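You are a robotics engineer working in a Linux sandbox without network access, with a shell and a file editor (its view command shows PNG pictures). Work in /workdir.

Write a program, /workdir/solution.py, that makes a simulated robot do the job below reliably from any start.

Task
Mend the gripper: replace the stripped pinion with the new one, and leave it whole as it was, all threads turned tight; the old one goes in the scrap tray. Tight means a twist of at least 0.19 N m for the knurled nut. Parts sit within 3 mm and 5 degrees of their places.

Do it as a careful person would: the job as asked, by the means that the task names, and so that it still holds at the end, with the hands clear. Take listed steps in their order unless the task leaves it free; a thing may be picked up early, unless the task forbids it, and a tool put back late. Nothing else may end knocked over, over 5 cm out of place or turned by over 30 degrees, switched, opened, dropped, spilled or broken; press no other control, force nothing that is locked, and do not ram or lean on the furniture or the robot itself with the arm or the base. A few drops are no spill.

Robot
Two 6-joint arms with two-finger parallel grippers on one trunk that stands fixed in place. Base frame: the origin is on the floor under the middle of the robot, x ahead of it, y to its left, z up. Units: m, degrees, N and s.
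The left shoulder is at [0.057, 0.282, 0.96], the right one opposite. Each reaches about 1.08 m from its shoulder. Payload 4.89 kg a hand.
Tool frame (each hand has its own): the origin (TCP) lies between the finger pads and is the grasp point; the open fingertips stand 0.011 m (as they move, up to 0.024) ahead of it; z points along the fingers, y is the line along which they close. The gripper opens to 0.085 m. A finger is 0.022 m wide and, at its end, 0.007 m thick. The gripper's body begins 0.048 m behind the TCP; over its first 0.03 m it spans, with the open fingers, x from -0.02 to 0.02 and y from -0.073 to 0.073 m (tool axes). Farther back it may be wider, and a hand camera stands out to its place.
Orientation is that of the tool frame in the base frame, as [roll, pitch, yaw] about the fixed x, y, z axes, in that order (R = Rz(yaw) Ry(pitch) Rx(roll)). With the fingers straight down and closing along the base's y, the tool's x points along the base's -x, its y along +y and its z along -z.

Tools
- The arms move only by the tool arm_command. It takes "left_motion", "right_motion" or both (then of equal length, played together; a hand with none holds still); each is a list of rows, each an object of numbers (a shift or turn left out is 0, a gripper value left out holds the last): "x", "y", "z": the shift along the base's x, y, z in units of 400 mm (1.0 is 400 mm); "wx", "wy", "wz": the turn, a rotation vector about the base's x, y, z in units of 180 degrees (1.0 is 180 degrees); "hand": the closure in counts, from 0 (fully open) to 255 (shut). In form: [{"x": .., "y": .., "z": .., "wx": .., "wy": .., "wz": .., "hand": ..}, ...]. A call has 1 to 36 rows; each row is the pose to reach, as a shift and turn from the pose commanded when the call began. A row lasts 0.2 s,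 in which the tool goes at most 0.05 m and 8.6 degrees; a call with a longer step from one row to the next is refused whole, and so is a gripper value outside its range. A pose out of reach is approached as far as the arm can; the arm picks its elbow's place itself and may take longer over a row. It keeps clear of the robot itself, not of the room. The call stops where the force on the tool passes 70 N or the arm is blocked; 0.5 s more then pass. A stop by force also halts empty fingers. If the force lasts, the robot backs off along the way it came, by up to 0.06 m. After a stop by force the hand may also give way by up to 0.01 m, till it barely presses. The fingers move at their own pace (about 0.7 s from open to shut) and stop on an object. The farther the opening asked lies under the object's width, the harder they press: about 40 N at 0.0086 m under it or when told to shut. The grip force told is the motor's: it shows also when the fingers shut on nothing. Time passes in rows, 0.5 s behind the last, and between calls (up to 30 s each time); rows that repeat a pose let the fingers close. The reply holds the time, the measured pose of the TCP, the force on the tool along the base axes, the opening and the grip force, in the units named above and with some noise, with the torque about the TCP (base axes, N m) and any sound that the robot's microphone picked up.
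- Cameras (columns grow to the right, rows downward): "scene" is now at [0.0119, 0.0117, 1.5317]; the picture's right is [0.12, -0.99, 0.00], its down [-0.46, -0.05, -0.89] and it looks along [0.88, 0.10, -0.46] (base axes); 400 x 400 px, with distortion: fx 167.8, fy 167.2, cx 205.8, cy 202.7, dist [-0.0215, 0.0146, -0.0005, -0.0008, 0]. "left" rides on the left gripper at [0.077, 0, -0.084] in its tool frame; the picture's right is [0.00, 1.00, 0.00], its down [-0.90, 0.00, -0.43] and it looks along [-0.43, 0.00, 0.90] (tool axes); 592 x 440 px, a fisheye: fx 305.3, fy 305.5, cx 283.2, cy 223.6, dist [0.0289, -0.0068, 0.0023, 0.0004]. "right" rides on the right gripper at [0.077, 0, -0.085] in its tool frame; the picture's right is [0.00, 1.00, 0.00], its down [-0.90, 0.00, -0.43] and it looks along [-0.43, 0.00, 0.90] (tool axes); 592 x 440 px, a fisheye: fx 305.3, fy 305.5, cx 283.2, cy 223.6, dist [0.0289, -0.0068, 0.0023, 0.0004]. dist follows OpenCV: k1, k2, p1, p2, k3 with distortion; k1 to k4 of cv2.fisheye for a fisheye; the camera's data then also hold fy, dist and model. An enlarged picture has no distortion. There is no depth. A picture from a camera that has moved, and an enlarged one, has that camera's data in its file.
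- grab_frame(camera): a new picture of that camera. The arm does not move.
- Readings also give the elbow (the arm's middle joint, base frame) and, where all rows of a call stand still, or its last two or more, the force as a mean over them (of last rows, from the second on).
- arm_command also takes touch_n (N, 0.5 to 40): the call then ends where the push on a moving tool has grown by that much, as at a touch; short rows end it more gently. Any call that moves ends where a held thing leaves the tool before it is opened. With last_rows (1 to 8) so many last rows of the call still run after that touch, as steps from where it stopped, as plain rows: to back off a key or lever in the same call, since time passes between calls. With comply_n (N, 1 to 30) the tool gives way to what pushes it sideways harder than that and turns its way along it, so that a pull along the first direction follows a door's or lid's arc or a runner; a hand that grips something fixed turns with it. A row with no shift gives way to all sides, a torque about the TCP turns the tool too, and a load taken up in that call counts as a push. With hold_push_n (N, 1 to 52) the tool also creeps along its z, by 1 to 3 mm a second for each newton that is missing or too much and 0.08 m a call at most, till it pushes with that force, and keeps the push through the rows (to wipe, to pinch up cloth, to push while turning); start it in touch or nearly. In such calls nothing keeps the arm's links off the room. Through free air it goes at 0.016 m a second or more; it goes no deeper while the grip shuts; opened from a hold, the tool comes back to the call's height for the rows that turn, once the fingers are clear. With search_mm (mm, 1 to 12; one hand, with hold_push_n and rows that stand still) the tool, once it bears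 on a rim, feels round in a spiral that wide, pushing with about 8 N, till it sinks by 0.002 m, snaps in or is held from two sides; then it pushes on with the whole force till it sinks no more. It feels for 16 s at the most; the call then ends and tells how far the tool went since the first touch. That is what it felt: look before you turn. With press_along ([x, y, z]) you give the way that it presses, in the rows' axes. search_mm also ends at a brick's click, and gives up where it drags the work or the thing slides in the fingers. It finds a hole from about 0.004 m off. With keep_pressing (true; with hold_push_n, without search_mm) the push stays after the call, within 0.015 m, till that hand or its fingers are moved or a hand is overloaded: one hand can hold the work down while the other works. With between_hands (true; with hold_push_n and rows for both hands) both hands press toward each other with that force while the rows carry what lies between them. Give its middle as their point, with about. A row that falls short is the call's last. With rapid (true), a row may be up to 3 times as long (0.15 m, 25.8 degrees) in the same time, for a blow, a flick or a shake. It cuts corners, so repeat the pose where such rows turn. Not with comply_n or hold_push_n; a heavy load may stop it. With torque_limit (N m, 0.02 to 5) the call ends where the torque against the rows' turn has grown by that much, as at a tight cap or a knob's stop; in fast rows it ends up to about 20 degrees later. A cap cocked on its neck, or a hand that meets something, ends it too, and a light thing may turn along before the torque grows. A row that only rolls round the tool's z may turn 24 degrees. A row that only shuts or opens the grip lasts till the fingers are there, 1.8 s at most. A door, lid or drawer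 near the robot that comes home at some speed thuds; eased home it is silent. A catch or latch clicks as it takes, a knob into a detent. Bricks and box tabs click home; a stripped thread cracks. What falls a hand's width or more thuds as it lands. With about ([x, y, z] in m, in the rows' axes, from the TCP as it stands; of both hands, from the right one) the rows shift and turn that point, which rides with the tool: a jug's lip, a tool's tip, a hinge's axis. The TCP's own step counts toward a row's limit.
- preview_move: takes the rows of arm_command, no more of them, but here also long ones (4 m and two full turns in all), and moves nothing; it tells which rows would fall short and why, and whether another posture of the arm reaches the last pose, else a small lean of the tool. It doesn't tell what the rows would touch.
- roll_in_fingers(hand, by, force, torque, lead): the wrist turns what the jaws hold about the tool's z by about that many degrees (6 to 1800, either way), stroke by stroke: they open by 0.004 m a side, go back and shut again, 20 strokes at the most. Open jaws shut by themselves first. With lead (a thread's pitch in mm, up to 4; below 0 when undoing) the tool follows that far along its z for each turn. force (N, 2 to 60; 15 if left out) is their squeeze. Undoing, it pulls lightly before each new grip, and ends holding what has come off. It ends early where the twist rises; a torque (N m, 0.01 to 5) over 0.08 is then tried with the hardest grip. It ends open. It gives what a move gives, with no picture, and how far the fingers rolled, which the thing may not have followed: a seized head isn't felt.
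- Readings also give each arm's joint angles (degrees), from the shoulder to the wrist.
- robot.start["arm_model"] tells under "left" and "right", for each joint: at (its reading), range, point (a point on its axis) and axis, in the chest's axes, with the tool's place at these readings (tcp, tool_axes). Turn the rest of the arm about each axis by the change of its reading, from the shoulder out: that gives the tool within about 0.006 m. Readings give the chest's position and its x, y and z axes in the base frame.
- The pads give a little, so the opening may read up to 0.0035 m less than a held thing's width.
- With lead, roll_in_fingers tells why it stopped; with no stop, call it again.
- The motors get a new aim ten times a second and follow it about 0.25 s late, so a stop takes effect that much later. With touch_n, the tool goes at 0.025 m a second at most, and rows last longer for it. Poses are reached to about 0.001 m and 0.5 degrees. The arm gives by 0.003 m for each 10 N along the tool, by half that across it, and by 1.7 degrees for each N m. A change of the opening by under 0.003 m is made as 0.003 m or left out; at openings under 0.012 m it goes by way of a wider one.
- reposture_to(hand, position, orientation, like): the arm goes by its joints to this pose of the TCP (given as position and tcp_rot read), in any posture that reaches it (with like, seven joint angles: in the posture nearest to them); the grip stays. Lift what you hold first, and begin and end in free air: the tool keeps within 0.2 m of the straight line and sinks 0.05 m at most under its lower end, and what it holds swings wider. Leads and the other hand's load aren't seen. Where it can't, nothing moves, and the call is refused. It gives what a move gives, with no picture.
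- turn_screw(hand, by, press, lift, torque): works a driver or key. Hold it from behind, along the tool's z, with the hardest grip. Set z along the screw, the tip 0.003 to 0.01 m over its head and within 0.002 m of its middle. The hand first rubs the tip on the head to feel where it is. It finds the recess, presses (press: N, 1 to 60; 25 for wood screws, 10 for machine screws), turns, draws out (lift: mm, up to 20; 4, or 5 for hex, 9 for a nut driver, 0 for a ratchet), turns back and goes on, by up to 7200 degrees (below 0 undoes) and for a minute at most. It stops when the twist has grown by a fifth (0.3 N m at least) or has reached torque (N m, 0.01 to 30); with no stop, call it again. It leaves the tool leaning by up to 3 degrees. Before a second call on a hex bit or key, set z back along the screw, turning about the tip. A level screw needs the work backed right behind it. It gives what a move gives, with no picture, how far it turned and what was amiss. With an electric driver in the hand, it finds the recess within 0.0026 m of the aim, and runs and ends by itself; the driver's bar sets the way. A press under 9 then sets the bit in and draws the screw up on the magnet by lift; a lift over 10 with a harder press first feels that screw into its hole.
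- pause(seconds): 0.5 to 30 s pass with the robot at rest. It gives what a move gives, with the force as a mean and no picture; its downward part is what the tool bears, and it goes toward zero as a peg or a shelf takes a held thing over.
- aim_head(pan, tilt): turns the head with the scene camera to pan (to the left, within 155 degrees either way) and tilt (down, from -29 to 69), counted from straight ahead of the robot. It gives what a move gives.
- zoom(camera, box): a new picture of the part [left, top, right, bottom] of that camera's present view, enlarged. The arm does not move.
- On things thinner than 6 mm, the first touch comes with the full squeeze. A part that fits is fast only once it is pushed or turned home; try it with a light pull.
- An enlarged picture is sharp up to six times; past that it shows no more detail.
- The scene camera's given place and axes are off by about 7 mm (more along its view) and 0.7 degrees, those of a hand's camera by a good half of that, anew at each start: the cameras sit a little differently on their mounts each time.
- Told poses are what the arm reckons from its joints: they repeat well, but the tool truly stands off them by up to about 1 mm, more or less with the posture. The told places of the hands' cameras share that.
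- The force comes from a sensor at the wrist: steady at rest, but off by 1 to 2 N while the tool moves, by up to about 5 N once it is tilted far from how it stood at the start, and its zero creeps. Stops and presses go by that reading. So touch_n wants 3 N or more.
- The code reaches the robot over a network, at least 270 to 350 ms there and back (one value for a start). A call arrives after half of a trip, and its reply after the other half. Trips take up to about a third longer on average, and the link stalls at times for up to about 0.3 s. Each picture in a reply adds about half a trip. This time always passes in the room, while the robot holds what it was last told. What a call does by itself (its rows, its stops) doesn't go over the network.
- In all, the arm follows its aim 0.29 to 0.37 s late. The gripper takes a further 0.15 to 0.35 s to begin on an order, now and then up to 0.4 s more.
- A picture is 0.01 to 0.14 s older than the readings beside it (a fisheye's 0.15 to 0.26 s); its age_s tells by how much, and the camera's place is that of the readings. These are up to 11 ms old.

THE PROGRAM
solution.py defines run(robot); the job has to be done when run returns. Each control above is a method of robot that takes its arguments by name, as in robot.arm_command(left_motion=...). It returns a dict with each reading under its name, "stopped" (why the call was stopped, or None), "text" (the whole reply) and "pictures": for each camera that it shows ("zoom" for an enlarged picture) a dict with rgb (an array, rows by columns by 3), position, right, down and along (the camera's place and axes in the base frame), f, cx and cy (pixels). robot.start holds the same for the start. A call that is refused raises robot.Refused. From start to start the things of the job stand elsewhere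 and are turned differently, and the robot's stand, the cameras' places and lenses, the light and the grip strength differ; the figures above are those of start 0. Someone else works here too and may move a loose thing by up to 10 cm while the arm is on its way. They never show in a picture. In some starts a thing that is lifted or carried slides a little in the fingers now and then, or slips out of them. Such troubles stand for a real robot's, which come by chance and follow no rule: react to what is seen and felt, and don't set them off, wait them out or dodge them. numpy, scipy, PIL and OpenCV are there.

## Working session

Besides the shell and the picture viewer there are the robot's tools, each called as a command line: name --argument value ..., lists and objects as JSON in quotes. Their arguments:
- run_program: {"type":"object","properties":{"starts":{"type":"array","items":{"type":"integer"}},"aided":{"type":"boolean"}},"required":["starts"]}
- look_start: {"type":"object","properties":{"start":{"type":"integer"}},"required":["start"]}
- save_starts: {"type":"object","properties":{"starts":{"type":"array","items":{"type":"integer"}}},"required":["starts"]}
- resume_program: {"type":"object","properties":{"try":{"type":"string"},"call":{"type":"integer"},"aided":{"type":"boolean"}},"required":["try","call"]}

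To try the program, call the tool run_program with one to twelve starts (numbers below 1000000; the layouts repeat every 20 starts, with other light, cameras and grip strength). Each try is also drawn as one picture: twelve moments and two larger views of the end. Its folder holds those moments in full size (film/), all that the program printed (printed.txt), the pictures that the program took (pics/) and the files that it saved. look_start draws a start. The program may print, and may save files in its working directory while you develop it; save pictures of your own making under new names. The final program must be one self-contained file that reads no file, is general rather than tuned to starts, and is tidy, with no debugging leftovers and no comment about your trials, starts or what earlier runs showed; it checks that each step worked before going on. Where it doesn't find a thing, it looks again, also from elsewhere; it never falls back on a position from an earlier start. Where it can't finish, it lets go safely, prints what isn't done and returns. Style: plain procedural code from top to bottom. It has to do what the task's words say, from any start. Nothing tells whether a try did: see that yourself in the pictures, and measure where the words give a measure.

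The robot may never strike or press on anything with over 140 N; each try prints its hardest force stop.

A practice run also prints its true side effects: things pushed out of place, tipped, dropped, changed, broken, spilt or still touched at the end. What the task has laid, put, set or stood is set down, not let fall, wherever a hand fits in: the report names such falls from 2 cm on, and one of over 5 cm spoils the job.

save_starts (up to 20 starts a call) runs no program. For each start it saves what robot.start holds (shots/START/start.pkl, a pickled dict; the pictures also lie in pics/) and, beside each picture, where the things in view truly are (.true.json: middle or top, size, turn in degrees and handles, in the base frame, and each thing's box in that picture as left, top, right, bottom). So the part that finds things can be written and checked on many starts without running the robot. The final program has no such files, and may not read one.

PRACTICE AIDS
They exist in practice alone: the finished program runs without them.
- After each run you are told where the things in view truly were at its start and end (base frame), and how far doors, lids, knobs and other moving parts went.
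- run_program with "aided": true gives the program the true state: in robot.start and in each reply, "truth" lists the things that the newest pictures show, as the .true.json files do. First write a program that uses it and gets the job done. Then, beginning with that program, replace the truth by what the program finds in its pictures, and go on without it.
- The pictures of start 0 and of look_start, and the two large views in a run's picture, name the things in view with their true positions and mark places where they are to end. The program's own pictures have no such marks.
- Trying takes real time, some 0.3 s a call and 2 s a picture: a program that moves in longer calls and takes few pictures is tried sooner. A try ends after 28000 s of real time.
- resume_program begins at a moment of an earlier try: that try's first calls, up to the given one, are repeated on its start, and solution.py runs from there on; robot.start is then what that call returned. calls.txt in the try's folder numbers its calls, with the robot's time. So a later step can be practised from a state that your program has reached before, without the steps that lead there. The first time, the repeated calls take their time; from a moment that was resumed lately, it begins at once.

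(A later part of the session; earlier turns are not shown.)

```bash
cd /workdir; cat dev/e5.py; cat dev/geo1.py; cat dev/geo2.py; cat dev/geo3.py
```

```text
def run(robot):
    note(robot.start, ['left','right'])
    def P(tag, r): print(tag, brief(r,H)); return r
    T = {t['name']:np.array(t.get('centre',t.get('top'))) for t in robot.start['truth']}
    G = T['shaft bracket']*[1,1,0]
    H = 'left' if G[1]>-0.02 else 'right'
    O = 'right' if H=='left' else 'left'
    s = 1 if H=='left' else -1
    robot.aim_head(pan=0, tilt=42)
    z = robot.zoom(camera='scene', box=[140,140,270,270]); keep('head', z['pictures']['zoom'])
    move(robot,O,[0.45,-0.5*s,1.1],DOWN)
    def j6(): return S['last'][H+'_joint angles'][6]*s
    def wind(to, **kw): return roll(robot,H,j6()-to,**kw)
    at = lambda x,y,z: G+[x,y,z]
    P('over', go(robot,H,at(-0.02,0,0.90),frame(0),hold=1))
    look(robot,H,at(0,0,0.82),0.075,'cal0')
    for k,a in enumerate((90,80,-260)):
        P('roll',roll(robot,H,a*s,hold=1)); look(robot,H,at(0,0,0.82),0.075,f'cal{k+1}')
    roll(robot,H,90*s)
    P('over', go(robot,H,at(-0.06,0.03,0.87),frame(0),hold=1))
    look(robot,H,at(0,0,0.82),0.075,'cal4')
    studs=[]; tilts=[]
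    parks=[at(-0.10,0.10,0.74),at(-0.10,0.15,0.74)]
    for i,dx in enumerate((-0.041,0.041)):
        c = at(dx,0,0.837)
        yaw = bearing(H,c); tilt = lean(H,c+[0,0,0.012],yaw); R=frame(yaw,tilt)
        print('nut',i,yaw,tilt)
        P('over',go(robot,H,c+[-0.01*i,0,0.03],R,grip=0.014))
        P('near',go(robot,H,c+[0,0,0.006],R))
        r=P('touch',go(robot,H,c+[0,0,-0.002],R,step=0.003,hold=2)); print('tip z',tipof(H))
        P('up',go(robot,H,c+[0,0,0.004],R))
        grip(robot,H,0.036,0)
        c = c+[0,0,-0.0055+0.027*np.sin(np.radians(tilt))*0.7]
        P('down',go(robot,H,c,R,step=0.006))
        look(robot,H,c,0.028,f'nut{i}_pre')
        P('grip',grip(robot,H,0.0,1)); t1=tipof(H); print('tip',t1)
        P('break',roll(robot,H,-20,astep=5,post=0.032))
        P('r90',roll(robot,H,110))
        P('grip',grip(robot,H,0.022,1)); t2=tipof(H); print('tip',t2)
        a=rz(yaw)[:,1]; b=rz(yaw)[:,0]
        c = c+a*((t1-c)@a)+b*((t2-c)@b); print('centre',c)
        grip(robot,H,0.032,0)
        go(robot,H,c)
        turned=20; 
        for k in range(9):
            P('back',wind(-168))
            if k==2: go(robot,H,aimtip(H)-[0,0,0.001])
            P('undo',roll(robot,H,-336,lead=0.001,pre=0.0225 if tilt>0 else 0.021,post=0.032))
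            turned+=336
            if turned>2250: break
        wind(-168) if False else None
        n=S['aim'][H][1]; back=Rot.from_matrix(R@n.T).as_rotvec(degrees=True)@n[:,2]
        P('home',roll(robot,H,back%360))
        P('deep',go(robot,H,[c[0],c[1],0.8345],R))
        P('grip',grip(robot,H,0.0,0))
        P('pull',go(robot,H,[c[0],c[1],0.8365],R,hold=2))
        P('lift',go(robot,H,[c[0],c[1],0.848],R,step=0.006))
        P('lift',go(robot,H,[c[0]-0.01*i,c[1],0.868],R,step=0.02))
        look(robot,H,aimtip(H),0.03,f'nut{i}_held')
        studs.append(c*[1,1,0]); tilts.append((yaw,tilt))
        go(robot,H,parks[i]+[0,0,0.128],frame(0,tilt))
        go(robot,H,parks[i]+[0,0,0.015])
        P('set',go(robot,H,parks[i]+[0,0,0.004],step=0.004,hold=2))
        grip(robot,H,0.036,0)
        go(robot,H,parks[i]+[0,0,0.045],frame(0),hold=1)
        look(robot,H,parks[i]+[0,0,0.007],0.035,f'nut{i}_parked')
        go(robot,H,parks[i]+[0,0,0.13])
    C=(studs[0]+studs[1])/2
    go(robot,H,C+[0,0,0.87],frame(0),grip=0.042,hold=1)
    look(robot,H,C+[0,0,0.82],0.065,'bracket_on')
    P('down',go(robot,H,C+[0,0,0.819],step=0.02))
    P('grip',grip(robot,H,0.0,1))
    look(robot,H,C+[0,0,0.82],0.06,'bracket_held')
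    P('lift',go(robot,H,C+[0,0,0.839],step=0.004))
    P('lift',go(robot,H,C+[0,0,0.875],step=0.02))
    pb=at(-0.10,0.225,0.74)
    go(robot,H,pb+[0,0,0.135],frame(-90))
    look(robot,H,aimtip(H),0.06,'bracket_carried')
    go(robot,H,pb+[0,0,0.012])
    P('set',go(robot,H,pb+[0,0,0.001],step=0.004,hold=2))
    grip(robot,H,0.044,0)
    go(robot,H,pb+[0,0,0.06],hold=1)
    look(robot,H,pb,0.07,'bracket_parked')
    go(robot,H,pb+[0,0,0.135])
    go(robot,H,C+[0,0,0.875],frame(-90),grip=0.030,hold=1)
    look(robot,H,C+[0,0,0.80],0.06,'collar_on')
    P('down',go(robot,H,C+[0,0,0.8075],step=0.02))
    look(robot,H,C+[0,0,0.805],0.03,'collar_pre')
    P('grip',grip(robot,H,0.0,1))
    P('lift',go(robot,H,C+[0,0,0.83],step=0.005))
    P('lift',go(robot,H,C+[0,0,0.875],step=0.02,hold=1))
    look(robot,H,aimtip(H),0.03,'collar_held')
    pc=at(-0.10,0.05,0.74)
    go(robot,H,pc+[0,0,0.135],frame(0))
    go(robot,H,pc+[0,0,0.012])
    P('set',go(robot,H,pc+[0,0,0.0015],step=0.004,hold=2))
    grip(robot,H,0.030,0)
    go(robot,H,pc+[0,0,0.045],hold=1)
    look(robot,H,pc+[0,0,0.006],0.035,'collar_parked')
    go(robot,H,pc+[0,0,0.135])
    go(robot,H,C+[0,-0.03,0.875],frame(-90),hold=1)
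    look(robot,H,C+[0,0,0.795],0.04,'old_on')
    go(robot,H,C+[0,0,0.875])
    P('down',go(robot,H,C+[0,0,0.797],step=0.02))
    look(robot,H,C+[0,0,0.80],0.03,'old_pre')
    P('grip',grip(robot,H,0.0,1))
    P('lift',go(robot,H,C+[0,0,0.812],step=0.004))
    P('lift',go(robot,H,C+[0,0,0.88],step=0.012,hold=1))
    look(robot,H,aimtip(H),0.03,'old_held')
    look(robot,H,C+[0,0,0.795],0.05,'empty')
    ps=at(-0.01,0.18,0.744)
    t=lean(H,ps+[0,0,0.06],bearing(H,ps))
    go(robot,H,ps+[-0.03,-0.03,0.136],frame(0))
    go(robot,H,ps+[0,0,0.04],frame(bearing(H,ps),t))
    P('set',go(robot,H,ps+[0,0,0.010],step=0.005,touch_n=4))
    grip(robot,H,0.036,0)
    go(robot,H,ps+[0,0,0.06],hold=1)
    look(robot,H,ps,0.08,'scrap')
    go(robot,H,ps+[-0.05,-0.03,0.14],frame(0))
    go(robot,H,C+[-0.03,0,0.88],frame(0),hold=1)
    look(robot,H,C+[0,0,0.80],0.06,'empty2')
    print('STUDS',studs,tilts,S['aim'])
from vis0 import *
GS={0:(0.877,0.05),1:(0.777,0.05),7:(0.827,-0.05),13:(0.877,-0.1)}
names=['L','W','top','fl','fh','ft','nr','nz','nb','nbot','cr','bot']
g0=np.array([52,16,6,24.5,13,2.5,12.15,20,3.5,11.5,3.8,0.7])
def shape(g):
    L,W,top,fl,fh,ft,nr,nz,nb,nbot,cr,bot=g
    e=[ring(cr,top,n=16)]
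    for s in (-1,1):
        e+=[ring(nr,nz,41*s),ring(nr,nbot,41*s,wall=True)]
        e+=[line((-fl,s*W,fh),(fl,s*W,fh),16),line((-fl,s*(W-ft),fh),(fl,s*(W-ft),fh),16),line((s*L,-W,bot),(s*L,W,bot),12,(s,0,0)),line((-L,s*W,bot),(L,s*W,bot),30,(0,s,0))]
        for t in (-1,1): e+=[line((t*27,s*W,top),(t*L,s*W,top),8),line((s*L,t*11,top),(s*L,t*W,top),3)]
    return np.concatenate(e)
V={s:[load(f) for f in sorted(glob.glob(f'../runs/007_start{s}/v0[1-5]*.png'))] for s in GS}
M={}
Z=np.zeros(6)
for s,G in GS.items():
    C=np.array([*G,0.817]); seenat=[]
    for v in V[s]:
        cands=[]
        for dz in np.arange(-12,12.1,1.5):
            p=on_level(v,pixels(v,C,Z),0.817+dz*MM,Z)
            for yaw in (-1,0,1):
                sc,sh=slide(v,put(shape(g0),p,rz(yaw)),9,0.5,Z); cands.append((sc,on_level(v,pixels(v,p,Z)+sh,p[2],Z),yaw))
        sc,p,yaw=max(cands,key=lambda c:c[0])
        x,q=fit([v],lambda x:([put(shape(g0),p+x[:3]*MM,turn(x[3:]))],Z),[0,0,0,0,0,yaw],[2,2,2,.5,.5,1],(0.8,0.5))
        0 and print('  ',s,round(sc,2),np.round((p+x[:3]*MM-C)@v['axes'].T*1000,2),np.round(x[3:]@v['axes'].T,2),np.round(q,2))
        seenat.append(put(shape(g0),p+x[:3]*MM,turn(x[3:]))[::10,0])
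    def res(x):
        e=put(shape(g0),C+[x[6]*MM,x[7]*MM,0],rz(x[8]))[::10,0]
        return np.concatenate([(pixels(v,e,x[:6])-pixels(v,a,Z)).ravel() for v,a in zip(V[s],seenat)]+[x/[4,4,4,.5,.5,.5,20,20,5]])
    x=least_squares(res,np.zeros(9)).x
    x2,q=fit(V[s],lambda x:([put(shape(g0),C+[x[6]*MM,x[7]*MM,0],rz(x[8]))]*5,x[:6]),x,[4,4,4,.5,.5,.5,2,2,1],(0.8,0.6))
    print(s,np.round(x,2),np.round(x2,2),np.round(q,2)); M[s]=x2
S=list(GS); views=[v for s in S for v in V[s]]
g=g0.copy()
for it in range(2):
    def model(x):
        out=[]
        for i,s in enumerate(S):
            m=x[len(g0)+9*i:len(g0)+9*i+9]; e=put(shape(x[:len(g0)]),np.array([*GS[s],0.817])+[m[6]*MM,m[7]*MM,0],rz(m[8]))
            for v in V[s]:
                Rm=v['axes'].T@turn(m[3:6])@v['axes']
                out.append(put(put(e,-v['eye']),v['eye']+m[:3]*MM@v['axes'],Rm))
        return out,np.zeros(6)
    x0=np.r_[g,np.concatenate([M[s] for s in S])]
    sp=np.r_[[1]*len(g0),[4,4,4,.5,.5,.5,2,2,1]*4]; sp[7]=0.001
    x,q=fit(views,model,x0,sp,(0.8,0.5))
    g=x[:len(g0)]
    for i,s in enumerate(S): M[s]=x[len(g0)+9*i:len(g0)+9*i+9]
    print(dict(zip(names,np.round(g,2).tolist())),np.round(np.mean(q),2))
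for s in S: print(s,np.round(M[s],2))
pickle.dump(M,open('mounts.pkl','wb'))
ims=[draw(v,put(shape(g),np.array([*GS[s],0.817])+[M[s][6]*MM,M[s][7]*MM,0],rz(M[s][8])),M[s][:6]) for s in (13,7) for v in V[s][:3]]
cv2.imwrite('/tmp/m1.png',cv2.resize(np.vstack([np.hstack(ims[:3]),np.hstack(ims[3:])]),None,fx=0.8,fy=0.8,interpolation=cv2.INTER_AREA))
from vis0 import *
import sys
M=pickle.load(open('mounts.pkl','rb'))
GS={0:(0.877,0.05),1:(0.777,0.05),7:(0.827,-0.05),13:(0.877,-0.1)}
def L(pat):
    out=[]
    for f in sorted(glob.glob('../runs/'+pat)):
        v=load(f); s=int(f.split('start')[1].split('/')[0]); m=M[s][:6]
        back=turn(m[3:])@v['axes']; v['eye']=v['eye']-m[:3]*MM@back; v['axes']=back; v['G']=np.array([*GS[s],0]); v['name']=f[8:-4]; out.append(v)
    return out
def tr(v,name,near):
    c=[t for t in v['pic']['truth'] if name in t['name']]
    return min(c,key=lambda t:np.linalg.norm(np.array(t['centre'])-near))
def nut(g): return np.concatenate([ring(g[0],14),ring(g[1],g[2],wall=True),ring(g[3],g[4],n=16)])
def collar(g): return np.concatenate([ring(g[0],g[5]),ring(g[1],g[2],wall=True),ring(g[3],g[4],n=20)])
def pinion(g):
    e=[ring(g[0],g[1]),ring(g[2],g[3],n=20),ring(9,g[4],wall=True)]
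    for s in (-1,1):
        tooth=np.concatenate([line((12.2,s*g[5],g[7]),(15.2,s*g[6],g[8]),3,(0.9,0,0.45)),line((13,s*g[9],g[11]),(15.4,s*g[10],g[11]),2,(1,0,-0.2))])
        e+=[put(tooth,0,rz(k*360/14)) for k in range(14)]
    return np.concatenate(e)
def block(g):
    e=[ring(g[0],g[1],x) for x in (-41,41)]+[ring(g[2],g[3],n=16)]
    rack=[line((g[4],-27,g[5]),(g[4],38,g[5]),20)]
    for k in np.arange(-3.5,4):
        for s in (-1,1): rack+=[line((15.7,k*2*np.pi+s*g[6],g[5]),(12.3,k*2*np.pi+s*g[7],g[5]),2)]
        rack+=[line((g[8],k*2*np.pi-0.3,g[5]),(g[8],k*2*np.pi+0.3,g[5]),1)]
    rack=np.concatenate(rack)
    return np.concatenate(e+[rack,put(rack,0,rz(180))])
def joint(views,shape,g0,poses,spread,gs=0.7,show=None):
    n=len(g0); P=[]
    for v,(p,R) in zip(views,poses):
        sc,sh=slide(v,put(shape(g0),p,R),3,0.3); top=put(shape(g0),p,R)[:,0].mean(0)
        P.append((p+on_level(v,pixels(v,top)+sh,top[2])-top,R))
    model=lambda x:([put(shape(x[:n]),p+x[n+4*i:n+4*i+3]*MM,rz(x[n+4*i+3])@R) for i,(p,R) in enumerate(P)],None)
    x=np.r_[g0,np.zeros(4*len(views))]
    for it in range(2): x,q=fit(views,model,np.r_[x[:n],np.zeros(4*len(views))],np.r_[[gs]*n,list(spread)*len(views)],(0.8,0.5,0.4))
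    print(np.round(x[:n],2).tolist())
    for i,v in enumerate(views): print('  ',v['name'],np.round((P[i][0]-poses[i][0])/MM+x[n+4*i:n+4*i+3],2),round(x[n+4*i+3],1),round(q[i],2))
    ims=[cv2.resize(draw(v,e),(400,400),interpolation=cv2.INTER_AREA) for v,e in zip(views,model(x)[0])]
    return [ims[i] for i in show]
if __name__=='__main__':
    ims=[]
    V=L('007*/v*nut?_parked.png')+L('007*/v*nut0_pre.png')
    ims+=joint(V,nut,[12.15,12.2,5.7,3.5,13.3],[(np.array(tr(v,'nut',v['pic']['point'])['centre'])-[0,0,0.007],np.eye(3)) for v in V],(1,1,0.05,0.01),show=(0,4,9))
    V=L('007*/v*collar_parked.png')+L('008*/v07*.png')
    ims+=joint(V,collar,[7.3,7.3,0.5,3.9,9.8,9.7],[(np.array([*tr(v,'collar',v['pic']['point'])['centre'][:2],0.74]),np.eye(3)) for v in V],(1,1,0.05,0.01),show=(0,3))
    V=L('008*/v0[16]*.png')+L('007*/v*old_on.png')[:0]
    ims+=joint(V,pinion,[8.8,20.7,3.9,20.7,10,1.6,0.7,10,10,1.5,0.6,0.7],[(np.array(tr(v,'new',v['pic']['point'])['centre'])-[0,0,0.0103],rz(tr(v,'new',v['pic']['point'])['yaw'])) for v in V],(1,1,0.3,1),show=(0,1))
    V=L('007*/v*empty2.png')+L('007*/v*collar_on.png')+L('007*/v*empty.png')
    ims+=joint(V,block,[7,817,2.8,822.5,24.2,795,2.0,0.8,12],[(v['G'],np.eye(3)) for v in V],(1,1,0.02,1),show=(0,3,5,7,10))
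    cv2.imwrite('/tmp/m1.png',np.vstack([np.hstack(ims[i:i+4]) for i in (0,4,8)]))
from geo2 import *
NUT=nut([12.25,12.16,5.75,3.3,13.8]); COLLAR=collar([7.47,7.47,0,4.0,10.2,9.85]); PINION=pinion([9.0,20.85,4.0,21,10,1.75,1.2,9.8,9.2,1.72,0.7,0.6]); BLOCK=block([7.04,817,3.05,822,24.3,794.9,2.45,0.93,11.8])
def bracket(nuts):
    e=[ring(3.8,6,n=16)]
    for s in (-1,1):
        e+=[line((-24.5,s*16,13.1),(24.5,s*16,13.1),16),line((-24.5,s*13.55,13.1),(24.5,s*13.55,13.1),16),line((s*51.9,-16,0.7),(s*51.9,16,0.7),12,(s,0,0)),line((-52,s*16,0.7),(52,s*16,0.7),30,(0,s,0))]
        for t in (-1,1): e+=[line((t*27,s*16,6),(t*52,s*16,6),8),line((s*51.9,t*11,6),(s*51.9,t*16,6),3)]
        e+=[put(NUT,[s*0.041,0,0.006])] if nuts else [ring(3.8,6,41*s,n=16),line((s*51.9,-11,6),(s*51.9,11,6),8)]
    return np.concatenate(e)
WHOLE=bracket(True); BRACKET=bracket(False)
if __name__=='__main__':
  for s,G in GS.items():
    C=np.array([*G,0]); V=[];E=[]
    for pat,e in (('cal*',put(WHOLE,[0,0,0.817])),('nut0_pre',put(WHOLE,[0,0,0.817])),('bracket_on',put(BRACKET,[0,0,0.817])),('collar_on',BLOCK),('empty*',BLOCK)):
        for f in sorted(glob.glob(f'../runs/007_start{s}/v*{pat}.png')): V.append(load(f)); E.append(e)
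    f0=[v['f'] for v in V]
    for fs in (1e-4,3):
        def model(x):
            for v,f in zip(V,f0): v['f']=f*(1+x[9]/100)
            return [put(e,C+[x[6]*MM,x[7]*MM,0],rz(x[8])) for e in E],x[:6]
        x,q=fit(V,model,np.r_[M[s],0],[4,4,6,.5,.5,.5,2,2,1,fs],(0.8,0.6,0.5))
        print(s,np.round(x,2).tolist(),np.round(np.mean(q),3))
  ims=[]
  FL=np.diag([-1,1,-1.])
  for pat,shape,h in (('007*/v*nut?_held.png',NUT,0.0055),('008*/v*nut_held.png',NUT,0.0055),('007*/v*collar_held.png',COLLAR,0.0025),('008*/v0[89]*.png',COLLAR,0.0025),('008*/v0[234]*.png',PINION,0.013),('007*/v*old_held.png',PINION,0.013),('007*/v*bracket_carried.png',BRACKET,0.002)):
    for i,v in enumerate(L(pat)):
        place=lambda x:put(shape,v['tip']+v['R']@FL@(x[:3]*MM-ry(x[3])@[0,0,h]),v['R']@FL@ry(x[3])@rz(x[4]))
        c=[]
        for sp in (np.arange(-12,13,2) if shape is PINION else [0]):
            x0=np.array([0,0,0,0,sp]); sc,sh=slide(v,place(x0),3,0.3); c.append((sc,sp,sh))
        sc,sp,sh=max(c,key=lambda c:c[0]); top=place(np.zeros(5))[:,0].mean(0); d=(on_level(v,pixels(v,top)+sh,top[2])-top)@v['R']@FL/MM
        x,q=fit([v],lambda x:([place(x)],None),[d[0],d[1],0,0,sp],[2,1,1.5,3,3 if shape is not NUT and shape is not COLLAR else 0.01],(0.8,0.5,0.4))
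        nm={id(NUT):'nut',id(COLLAR):'collar',id(PINION):'new' if '008' in pat else 'strip',id(BRACKET):'bracket'}[id(shape)]
        t=tr(v,nm,v['tip']); yaw=Rotation.from_matrix(v['R']@FL).as_euler('xyz',degrees=True)[2]
        rel=(np.array(t['centre'])-[0,0,t['size'][2]/2-h]-v['tip'])@v['R']@FL/MM
        print(v['name'].ljust(34),round(sc,2),np.round(x,2).tolist(),round(q[0],2),'truth',np.round(rel,1).tolist(),t['tilt'],round((t['yaw']-yaw+12.857)%25.714-12.857,1) if shape is PINION else '')
        if i<2: ims.append(cv2.resize(draw(v,place(x)),(400,400),interpolation=cv2.INTER_AREA))
  cv2.imwrite('/tmp/m1.png',np.vstack([np.hstack(ims[i:i+4]) for i in (1,5,9)]))
```

```bash
cd /workdir; cat dev/e7.py | head -80; cat dev/e8.py | head -70; cat dev/e9.py; ls runs; ls shots/0 shots/0/pics; cat shots/0/pics/*scene.true.json | head -120
```

```text
def run(robot):
    note(robot.pause(seconds=0.5), ['left','right'])
    H='left'; s=1
    def P(tag, r):
        print(tag, 't=%.0f tip=%s'%(r['clock'],np.round(tipof(H)*1000,1).tolist()), 'F',r.get(H+'_mean force',r.get(H+'_wrist_force')),'T',r[H+'_torque'],'w',r[H+'_grip_width'],'g',r[H+'_gripper_force'],'j6',r[H+'_joint angles'][6],(r['stopped'] or '')[:70], [l for l in r['text'].split('\n') if 'sound' in l or 'hear' in l]); return r
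    r=robot.grab_frame(camera=H); S['cam']=r['pictures'][H]
    c=np.array([0.73578,0.05016,0])
    def j6(): return S['last'][H+'_joint angles'][6]*s
    def wind(to, **kw): return roll(robot,H,j6()-to,**kw)
    P('start',S['last'])
    P('wind',wind(168,hold=1))
    P('on',go(robot,H,c+[0,0,0.8335],step=0.002,hold=2))
    P('turn',roll(robot,H,336,lead=0.001,hold=2))
    z=aimtip(H)[2]
    P('pull',go(robot,H,c+[0,0,z+0.003],hold=2))
    P('back',go(robot,H,c+[0,0,z+0.001],hold=2))
    grip(robot,H,0.032,0)
    go(robot,H,c+[0,0,0.8325])
    for k in range(8):
        wind(168)
        P('grip',grip(robot,H,0.0228,1))
        r=P('turn',roll(robot,H,336,lead=0.0005,hold=2,torque_limit=0.07))
        if r['stopped']: break
        grip(robot,H,0.032,0)
        go(robot,H,c+[0,0,0.8318])
    print(r['text'])
    look(robot,H,c+[0,0,0.83],0.04,'snug')
    for w in (0.0228,0.021,0.019,0.0):
        grip(robot,H,0.032,0)
        go(robot,H,c+[0,0,0.8318])
        wind(100)
        P('grip %.4f'%w,grip(robot,H,w,2))
        for k in range(14):
            r=P('  step',roll(robot,H,2,hold=2))
            if abs(r[H+'_torque'][2])>0.32: break
        print(truth(robot.grab_frame(camera=H),'nut','bracket','model'))
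        if abs(r[H+'_torque'][2])>0.32: break
    grip(robot,H,0.032,0)
    go(robot,H,c+[0,0,0.87])
    look(robot,H,c+[0.04,0,0.83],0.08,'end')
def run(robot):
    note(robot.pause(seconds=0.5), ['left','right'])
    H='left'; s=1
    def P(tag, r):
        print(tag, 't=%.0f tip=%s'%(r['clock'],np.round(tipof(H)*1000,1).tolist()), 'F',r.get(H+'_mean force',r.get(H+'_wrist_force')),'T',r[H+'_torque'],'w',r[H+'_grip_width'],'g',r[H+'_gripper_force'],'j6',r[H+'_joint angles'][6],(r['stopped'] or '')[:70], [l for l in r['text'].split('\n') if not l.startswith(('chest','head','left','right','clock','stopped'))]); return r
    r=robot.grab_frame(camera=H); S['cam']=r['pictures'][H]
    c=np.array([0.73578,0.05016,0])
    def j6(): return S['last'][H+'_joint angles'][6]*s
    def wind(to, **kw): return roll(robot,H,j6()-to,**kw)
    def T(): print('   ',truth(robot.grab_frame(camera=H),'nut','bracket','body'))
    P('start',S['last']); T()
    grip(robot,H,0.032,0)
    go(robot,H,c+[0,0,0.8318]); wind(150)
    P('grip',grip(robot,H,0.0,2))
    for lim in (0.15,0.25,0.3):
        P('tq %.2f'%lim,roll(robot,H,60,astep=2,torque_limit=lim))
        for k in range(3): P('  pause',note(robot.pause(seconds=0.5)))
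        T()
        grip(robot,H,0.032,0); wind(150); P('grip',grip(robot,H,0.0,2))
    for k in range(12):
        P('more',roll(robot,H,10,astep=2.5,hold=2)); T()
    grip(robot,H,0.032,0)
    go(robot,H,c+[0,0,0.87])
    look(robot,H,c+[0.04,0,0.83],0.08,'end')
def run(robot):
    note(robot.start, ['left','right'])
    T = {t['name']:np.array(t.get('centre',t.get('top'))) for t in robot.start['truth']}
    G = T['shaft bracket']*[1,1,0]
    H = 'left' if G[1]>0.02 else 'right'
    O = 'right' if H=='left' else 'left'
    s = 1 if H=='left' else -1
    move(robot,O,[0.45,-0.5*s,1.1],DOWN)
    def pin(r):
        for t in r.get('truth') or []:
            if t['name']=='new pinion': return t
    last=[None]
    def L(tag, r):
        t=pin(r)
        if t is None: print(tag,'unseen',r['stopped']); return r
        p,R=pose(H)
        rel=np.round((np.array(t['centre'])-tipof(H))@R*1000,1)
        spin=(t['yaw']-r[H+'_tcp_rot'][2])%360
        print(tag,'t%.0f'%r['clock'],t['centre'],'rel',rel.tolist(),'spin %.0f'%spin,'tilt',t['tilt'],'w',r[H+'_grip_width'],'g',r[H+'_gripper_force'],r['stopped'] or '',[l for l in r['text'].split('\n') if not l.startswith(('chest','head','left','right','clock','stopped'))] or '')
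        return r
    p=T['new pinion'].copy()
    spots=[G+[-0.10,-0.05,0.74],G+[-0.10,0.08,0.74],G+[-0.10,-0.03,0.74],G+[-0.10,0.05,0.74],G+[-0.10,-0.04,0.74]]
    for k,sp in enumerate(spots):
        for tries in range(3):
            yaw=bearing(H,p); tilt=lean(H,p+[0,0,0.05],yaw); R=frame(yaw,tilt)
            go(robot,H,[p[0]-0.02,p[1],0.87],R,grip=0.034)
            go(robot,H,p+[0,0,0.04],R)
            t=pin(robot.grab_frame(camera=H))
            if t is None:
                t=pin(robot.grab_frame(camera='scene'))
                if t is None: print('lost'); return
            q=np.array(t['centre']); d=np.linalg.norm(q-p); p=q
            if t['tilt']>10: print('TIPPED',t); return
            if d<0.004: break
            print('MOVED',d,t)
        go(robot,H,p+[0,0,0.003],step=0.02)
        L('grip%d'%k,grip(robot,H,0.0 if k%2==0 else 0.012,1))
        ok=True
        for tag,tip,Rr,st in (('lift',p+[0,0,0.02],R,0.01),('up',[p[0]-0.02,p[1],0.875],R,0.03),('over',G+[-0.03,0,0.875],frame(-90*s),0.04),('away',sp+[0,0,0.135],frame(0),0.04),('down',sp+[0,0,0.025],frame(0),0.03),('set',sp+[0,0,0.0125],frame(0),0.005)):
            r=L(' '+tag,go(robot,H,tip,Rr,step=st))
            if r['stopped'] or r[H+'_grip_width']<0.015:
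                print('SLIP'); robot.grab_frame(camera=H); robot.grab_frame(camera='scene'); L('  after',note(robot.pause(seconds=1))); ok=False; break
        grip(robot,H,0.034,0)
        r=go(robot,H,aimtip(H)*[1,1,0]+[0,0,0.87]); t=pin(r)
        if t is None: print('lost'); return
        p=np.array(t['centre'])
002_start1
003_start1
004_start1
005_start1
006_start1
006_start9
007_start0
007_start1
007_start13
007_start7
008_start1
009_start1
010_start1
011_start20
011_start21
011_start22
011_start23
011_start24
011_start25
011_start26
011_start27
011_start28
011_start29
011_start30
011_start31
shots/0:
pics
start.pkl

shots/0/pics:
000_left.json
000_left.png
000_left.true.json
000_right.json
000_right.png
000_right.true.json
000_scene.json
000_scene.png
000_scene.true.json
{"time_s": 0.0, "things": [{"name": "rack jaw", "centre": [0.884, 0.06, 0.817], "size": [0.079, 0.034, 0.07], "yaw": -90.0, "tilt": 1, "foot_top_z": [0.782, 0.852], "box": [208, 233, 221, 242]}, {"name": "rack jaw", "centre": [0.87, 0.04, 0.817], "size": [0.079, 0.034, 0.07], "yaw": 90.0, "tilt": 1, "foot_top_z": [0.782, 0.852], "box": [212, 233, 224, 244]}, {"name": "new pinion", "centre": [0.811, -0.096, 0.754], "size": [0.031, 0.031, 0.021], "yaw": -94.0, "tilt": 0, "foot_top_z": [0.744, 0.765]}, {"name": "shaft bracket", "centre": [0.877, 0.05, 0.823], "size": [0.032, 0.104, 0.013], "yaw": -90.0, "tilt": 0, "foot_top_z": [0.817, 0.83], "box": [213, 232, 219, 243]}, {"name": "knurled nut", "centre": [0.918, 0.05, 0.83], "size": [0.025, 0.025, 0.014], "yaw": -90.0, "tilt": 0, "foot_top_z": [0.823, 0.837]}, {"name": "grip scrap", "top": [0.877, 0.24, 0.744], "size": [0.114, 0.104], "yaw": -90.0}, {"name": "spares tray", "centre": [0.811, -0.096, 0.749], "size": [0.12, 0.11, 0.018], "yaw": -94.0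, "tilt": 0, "foot_top_z": [0.74, 0.758], "box": [228, 247, 248, 264]}, {"name": "planet gear", "centre": [0.827, -0.267, 0.755], "size": [0.05, 0.05, 0.015], "yaw": -90.0, "tilt": 0, "foot_top_z": [0.748, 0.763], "box": [261, 251, 270, 259]}, {"name": "motor driver", "centre": [0.822, 0.425, 0.758], "size": [0.032, 0.019, 0.02], "yaw": -90.0, "tilt": 0, "foot_top_z": [0.748, 0.768]}]}
```

View /workdir/runs/007_start1/head.png

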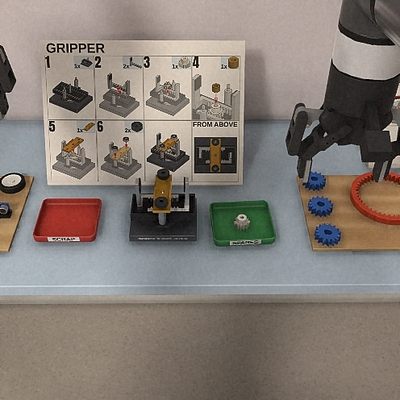

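```bash
cd /workdir; cat dev/mont.py; ls runs/007_start1/*.png | tr '\n' ' '; python3 dev/mont.py /tmp/m1.png 5 320 runs/007_start1/v0[1-9]*.png runs/007_start1/v1*.png runs/007_start1/v2[0-5]*.png; cat runs/007_start1/calls.txt | head -30; cat runs/011_start20/printed.txt | tail -30
```

```text
import sys, cv2, numpy as np
out=sys.argv[1]; cols=int(sys.argv[2]); w=int(sys.argv[3]); fs=sys.argv[4:]
ims=[]
for f in fs:
    im=cv2.imread(f); h=int(im.shape[0]*w/im.shape[1]); im=cv2.resize(im,(w,h),interpolation=cv2.INTER_AREA if w<im.shape[1] else cv2.INTER_CUBIC)
    cv2.putText(im,'/'.join(f.split('/')[-3::2])[-34:] if f.count('/')>1 else f,(3,14),0,0.42,(0,255,255),1); ims.append(im)
H=max(i.shape[0] for i in ims)
ims=[np.pad(i,((0,H-i.shape[0]),(0,0),(0,0))) for i in ims]
while len(ims)%cols: ims.append(np.zeros_like(ims[0]))
cv2.imwrite(out,np.vstack([np.hstack(ims[i:i+cols]) for i in range(0,len(ims),cols)]))
runs/007_start1/film.png runs/007_start1/head.png runs/007_start1/v01_cal0.png runs/007_start1/v02_cal1.png runs/007_start1/v03_cal2.png runs/007_start1/v04_cal3.png runs/007_start1/v05_cal4.png runs/007_start1/v06_nut0_pre.png runs/007_start1/v07_nut0_held.png runs/007_start1/v08_nut0_parked.png runs/007_start1/v09_nut1_pre.png runs/007_start1/v10_nut1_held.png runs/007_start1/v11_nut1_parked.png runs/007_start1/v12_bracket_on.png runs/007_start1/v13_bracket_held.png runs/007_start1/v14_bracket_carried.png runs/007_start1/v15_bracket_parked.png runs/007_start1/v16_collar_on.png runs/007_start1/v17_collar_pre.png runs/007_start1/v18_collar_held.png runs/007_start1/v19_collar_parked.png runs/007_start1/v20_old_on.png runs/007_start1/v21_old_pre.png runs/007_start1/v22_old_held.png runs/007_start1/v23_empty.png runs/007_start1/v24_scrap.png runs/007_start1/v25_empty2.png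 1 1.3 s aim_head
2 1.7 s zoom
3 4.5 s arm_command
4 7.5 s arm_command
5 7.9 s zoom
6 10.1 s arm_command
7 10.5 s zoom
8 12.7 s arm_command
9 13.0 s zoom
10 16.8 s arm_command
11 17.2 s zoom
12 19.2 s arm_command
13 20.8 s arm_command
14 21.2 s zoom
15 23.9 s arm_command
16 25.1 s arm_command
17 27.1 s arm_command
18 28.4 s arm_command
19 30.0 s arm_command
20 31.4 s arm_command
21 31.7 s zoom
22 33.7 s arm_command
23 36.1 s arm_command
24 38.1 s arm_command
25 40.1 s arm_command
26 41.9 s arm_command
27 43.1 s arm_command
28 44.7 s arm_command
29 49.9 s arm_command
30 53.9 s arm_command
 down t21 [0.778, 0.0, 0.763] rel [-1.0, -0.0, 2.1] spin 120 tilt 0 w 0.0171 g 40.4  
 set t23 [0.778, 0.0, 0.751] rel [-0.8, 0.1, 1.9] spin 120 tilt 0 w 0.0171 g 41.0  
grip1 t33 [0.778, 0.0, 0.751] rel [0.0, -0.4, 2.2] spin 151 tilt 1 w 0.0171 g 15.6  
 lift t35 [0.778, 0.0, 0.767] rel [-0.3, -0.5, 2.6] spin 151 tilt 1 w 0.0171 g 15.7  
 up t36 [0.758, 0.0, 0.873] rel [-0.3, 0.3, 2.1] spin 151 tilt 1 w 0.0171 g 15.5  
 over t39 [0.847, 0.049, 0.873] rel [-0.6, 0.6, 2.5] spin 151 tilt 1 w 0.0171 g 16.0  
 away t42 [0.777, 0.13, 0.873] rel [0.0, 0.2, 2.4] spin 151 tilt 1 w 0.0171 g 15.5  
 down t44 [0.777, 0.13, 0.762] rel [-0.2, 0.3, 2.5] spin 151 tilt 1 w 0.0171 g 16.0  
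 set t46 [0.777, 0.13, 0.751] rel [0.0, 0.2, 2.1] spin 152 tilt 0 w 0.0171 g 15.9  
grip2 t55 [0.777, 0.13, 0.751] rel [-0.2, 0.2, 1.7] spin 173 tilt 0 w 0.0178 g 40.7  
 lift t57 [0.777, 0.13, 0.768] rel [-0.1, -0.1, 2.8] spin 173 tilt 0 w 0.0178 g 41.1  
 up t58 [0.757, 0.13, 0.873] rel [-0.3, 0.0, 2.4] spin 173 tilt 0 w 0.0178 g 41.2  
 over t61 [0.847, 0.05, 0.873] rel [0.2, 0.3, 2.2] spin 173 tilt 0 w 0.0178 g 40.8  
 away t64 [0.777, 0.02, 0.873] rel [0.0, 0.4, 2.4] spin 173 tilt 1 w 0.0178 g 41.1  
 down t66 [0.778, 0.02, 0.763] rel [-0.6, 0.1, 2.1] spin 173 tilt 1 w 0.0178 g 41.0  
 set t68 [0.777, 0.02, 0.751] rel [0.0, 0.1, 2.0] spin 173 tilt 0 w 0.0178 g 40.2  
grip3 t78 [0.777, 0.02, 0.751] rel [-0.2, 0.0, 1.6] spin 202 tilt 0 w 0.0168 g 14.1  
 lift t79 [0.777, 0.02, 0.768] rel [0.0, 0.1, 2.4] spin 202 tilt 0 w 0.0168 g 14.2  
 up t81 [0.758, 0.02, 0.873] rel [-0.7, 0.6, 2.0] spin 202 tilt 0 w 0.0168 g 13.9  
 over t83 [0.847, 0.05, 0.873] rel [0.1, -0.3, 2.0] spin 202 tilt 0 w 0.0168 g 13.6  
 away t87 [0.777, 0.1, 0.873] rel [-0.2, 0.2, 2.5] spin 202 tilt 0 w 0.0168 g 14.2  
 down t88 [0.778, 0.1, 0.763] rel [-0.9, -0.2, 2.1] spin 202 tilt 0 w 0.0168 g 13.8  
 set t90 [0.778, 0.1, 0.751] rel [-0.9, -0.2, 1.6] spin 202 tilt 0 w 0.0168 g 14.2  
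grip4 t100 [0.778, 0.1, 0.75] rel [0.1, 0.0, 3.1] spin 226 tilt 0 w 0.0178 g 40.5  
 lift t102 [0.778, 0.1, 0.768] rel [-0.1, -0.1, 2.6] spin 226 tilt 0 w 0.0178 g 40.7  
 up t103 [0.757, 0.1, 0.872] rel [0.7, 0.2, 3.0] spin 226 tilt 0 w 0.0178 g 40.7  
 over t106 [0.846, 0.05, 0.873] rel [0.0, -0.6, 2.4] spin 226 tilt 0 w 0.0178 g 40.8  
 away t110 [0.776, 0.01, 0.873] rel [0.5, -0.2, 2.1] spin 226 tilt 0 w 0.0178 g 40.9  
 down t111 [0.776, 0.01, 0.762] rel [0.6, -0.2, 2.7] spin 226 tilt 0 w 0.0178 g 41.1  
 set t113 [0.776, 0.01, 0.751] rel [0.7, 0.2, 1.9] spin 226 tilt 0 w 0.0178 g 41.5  
```

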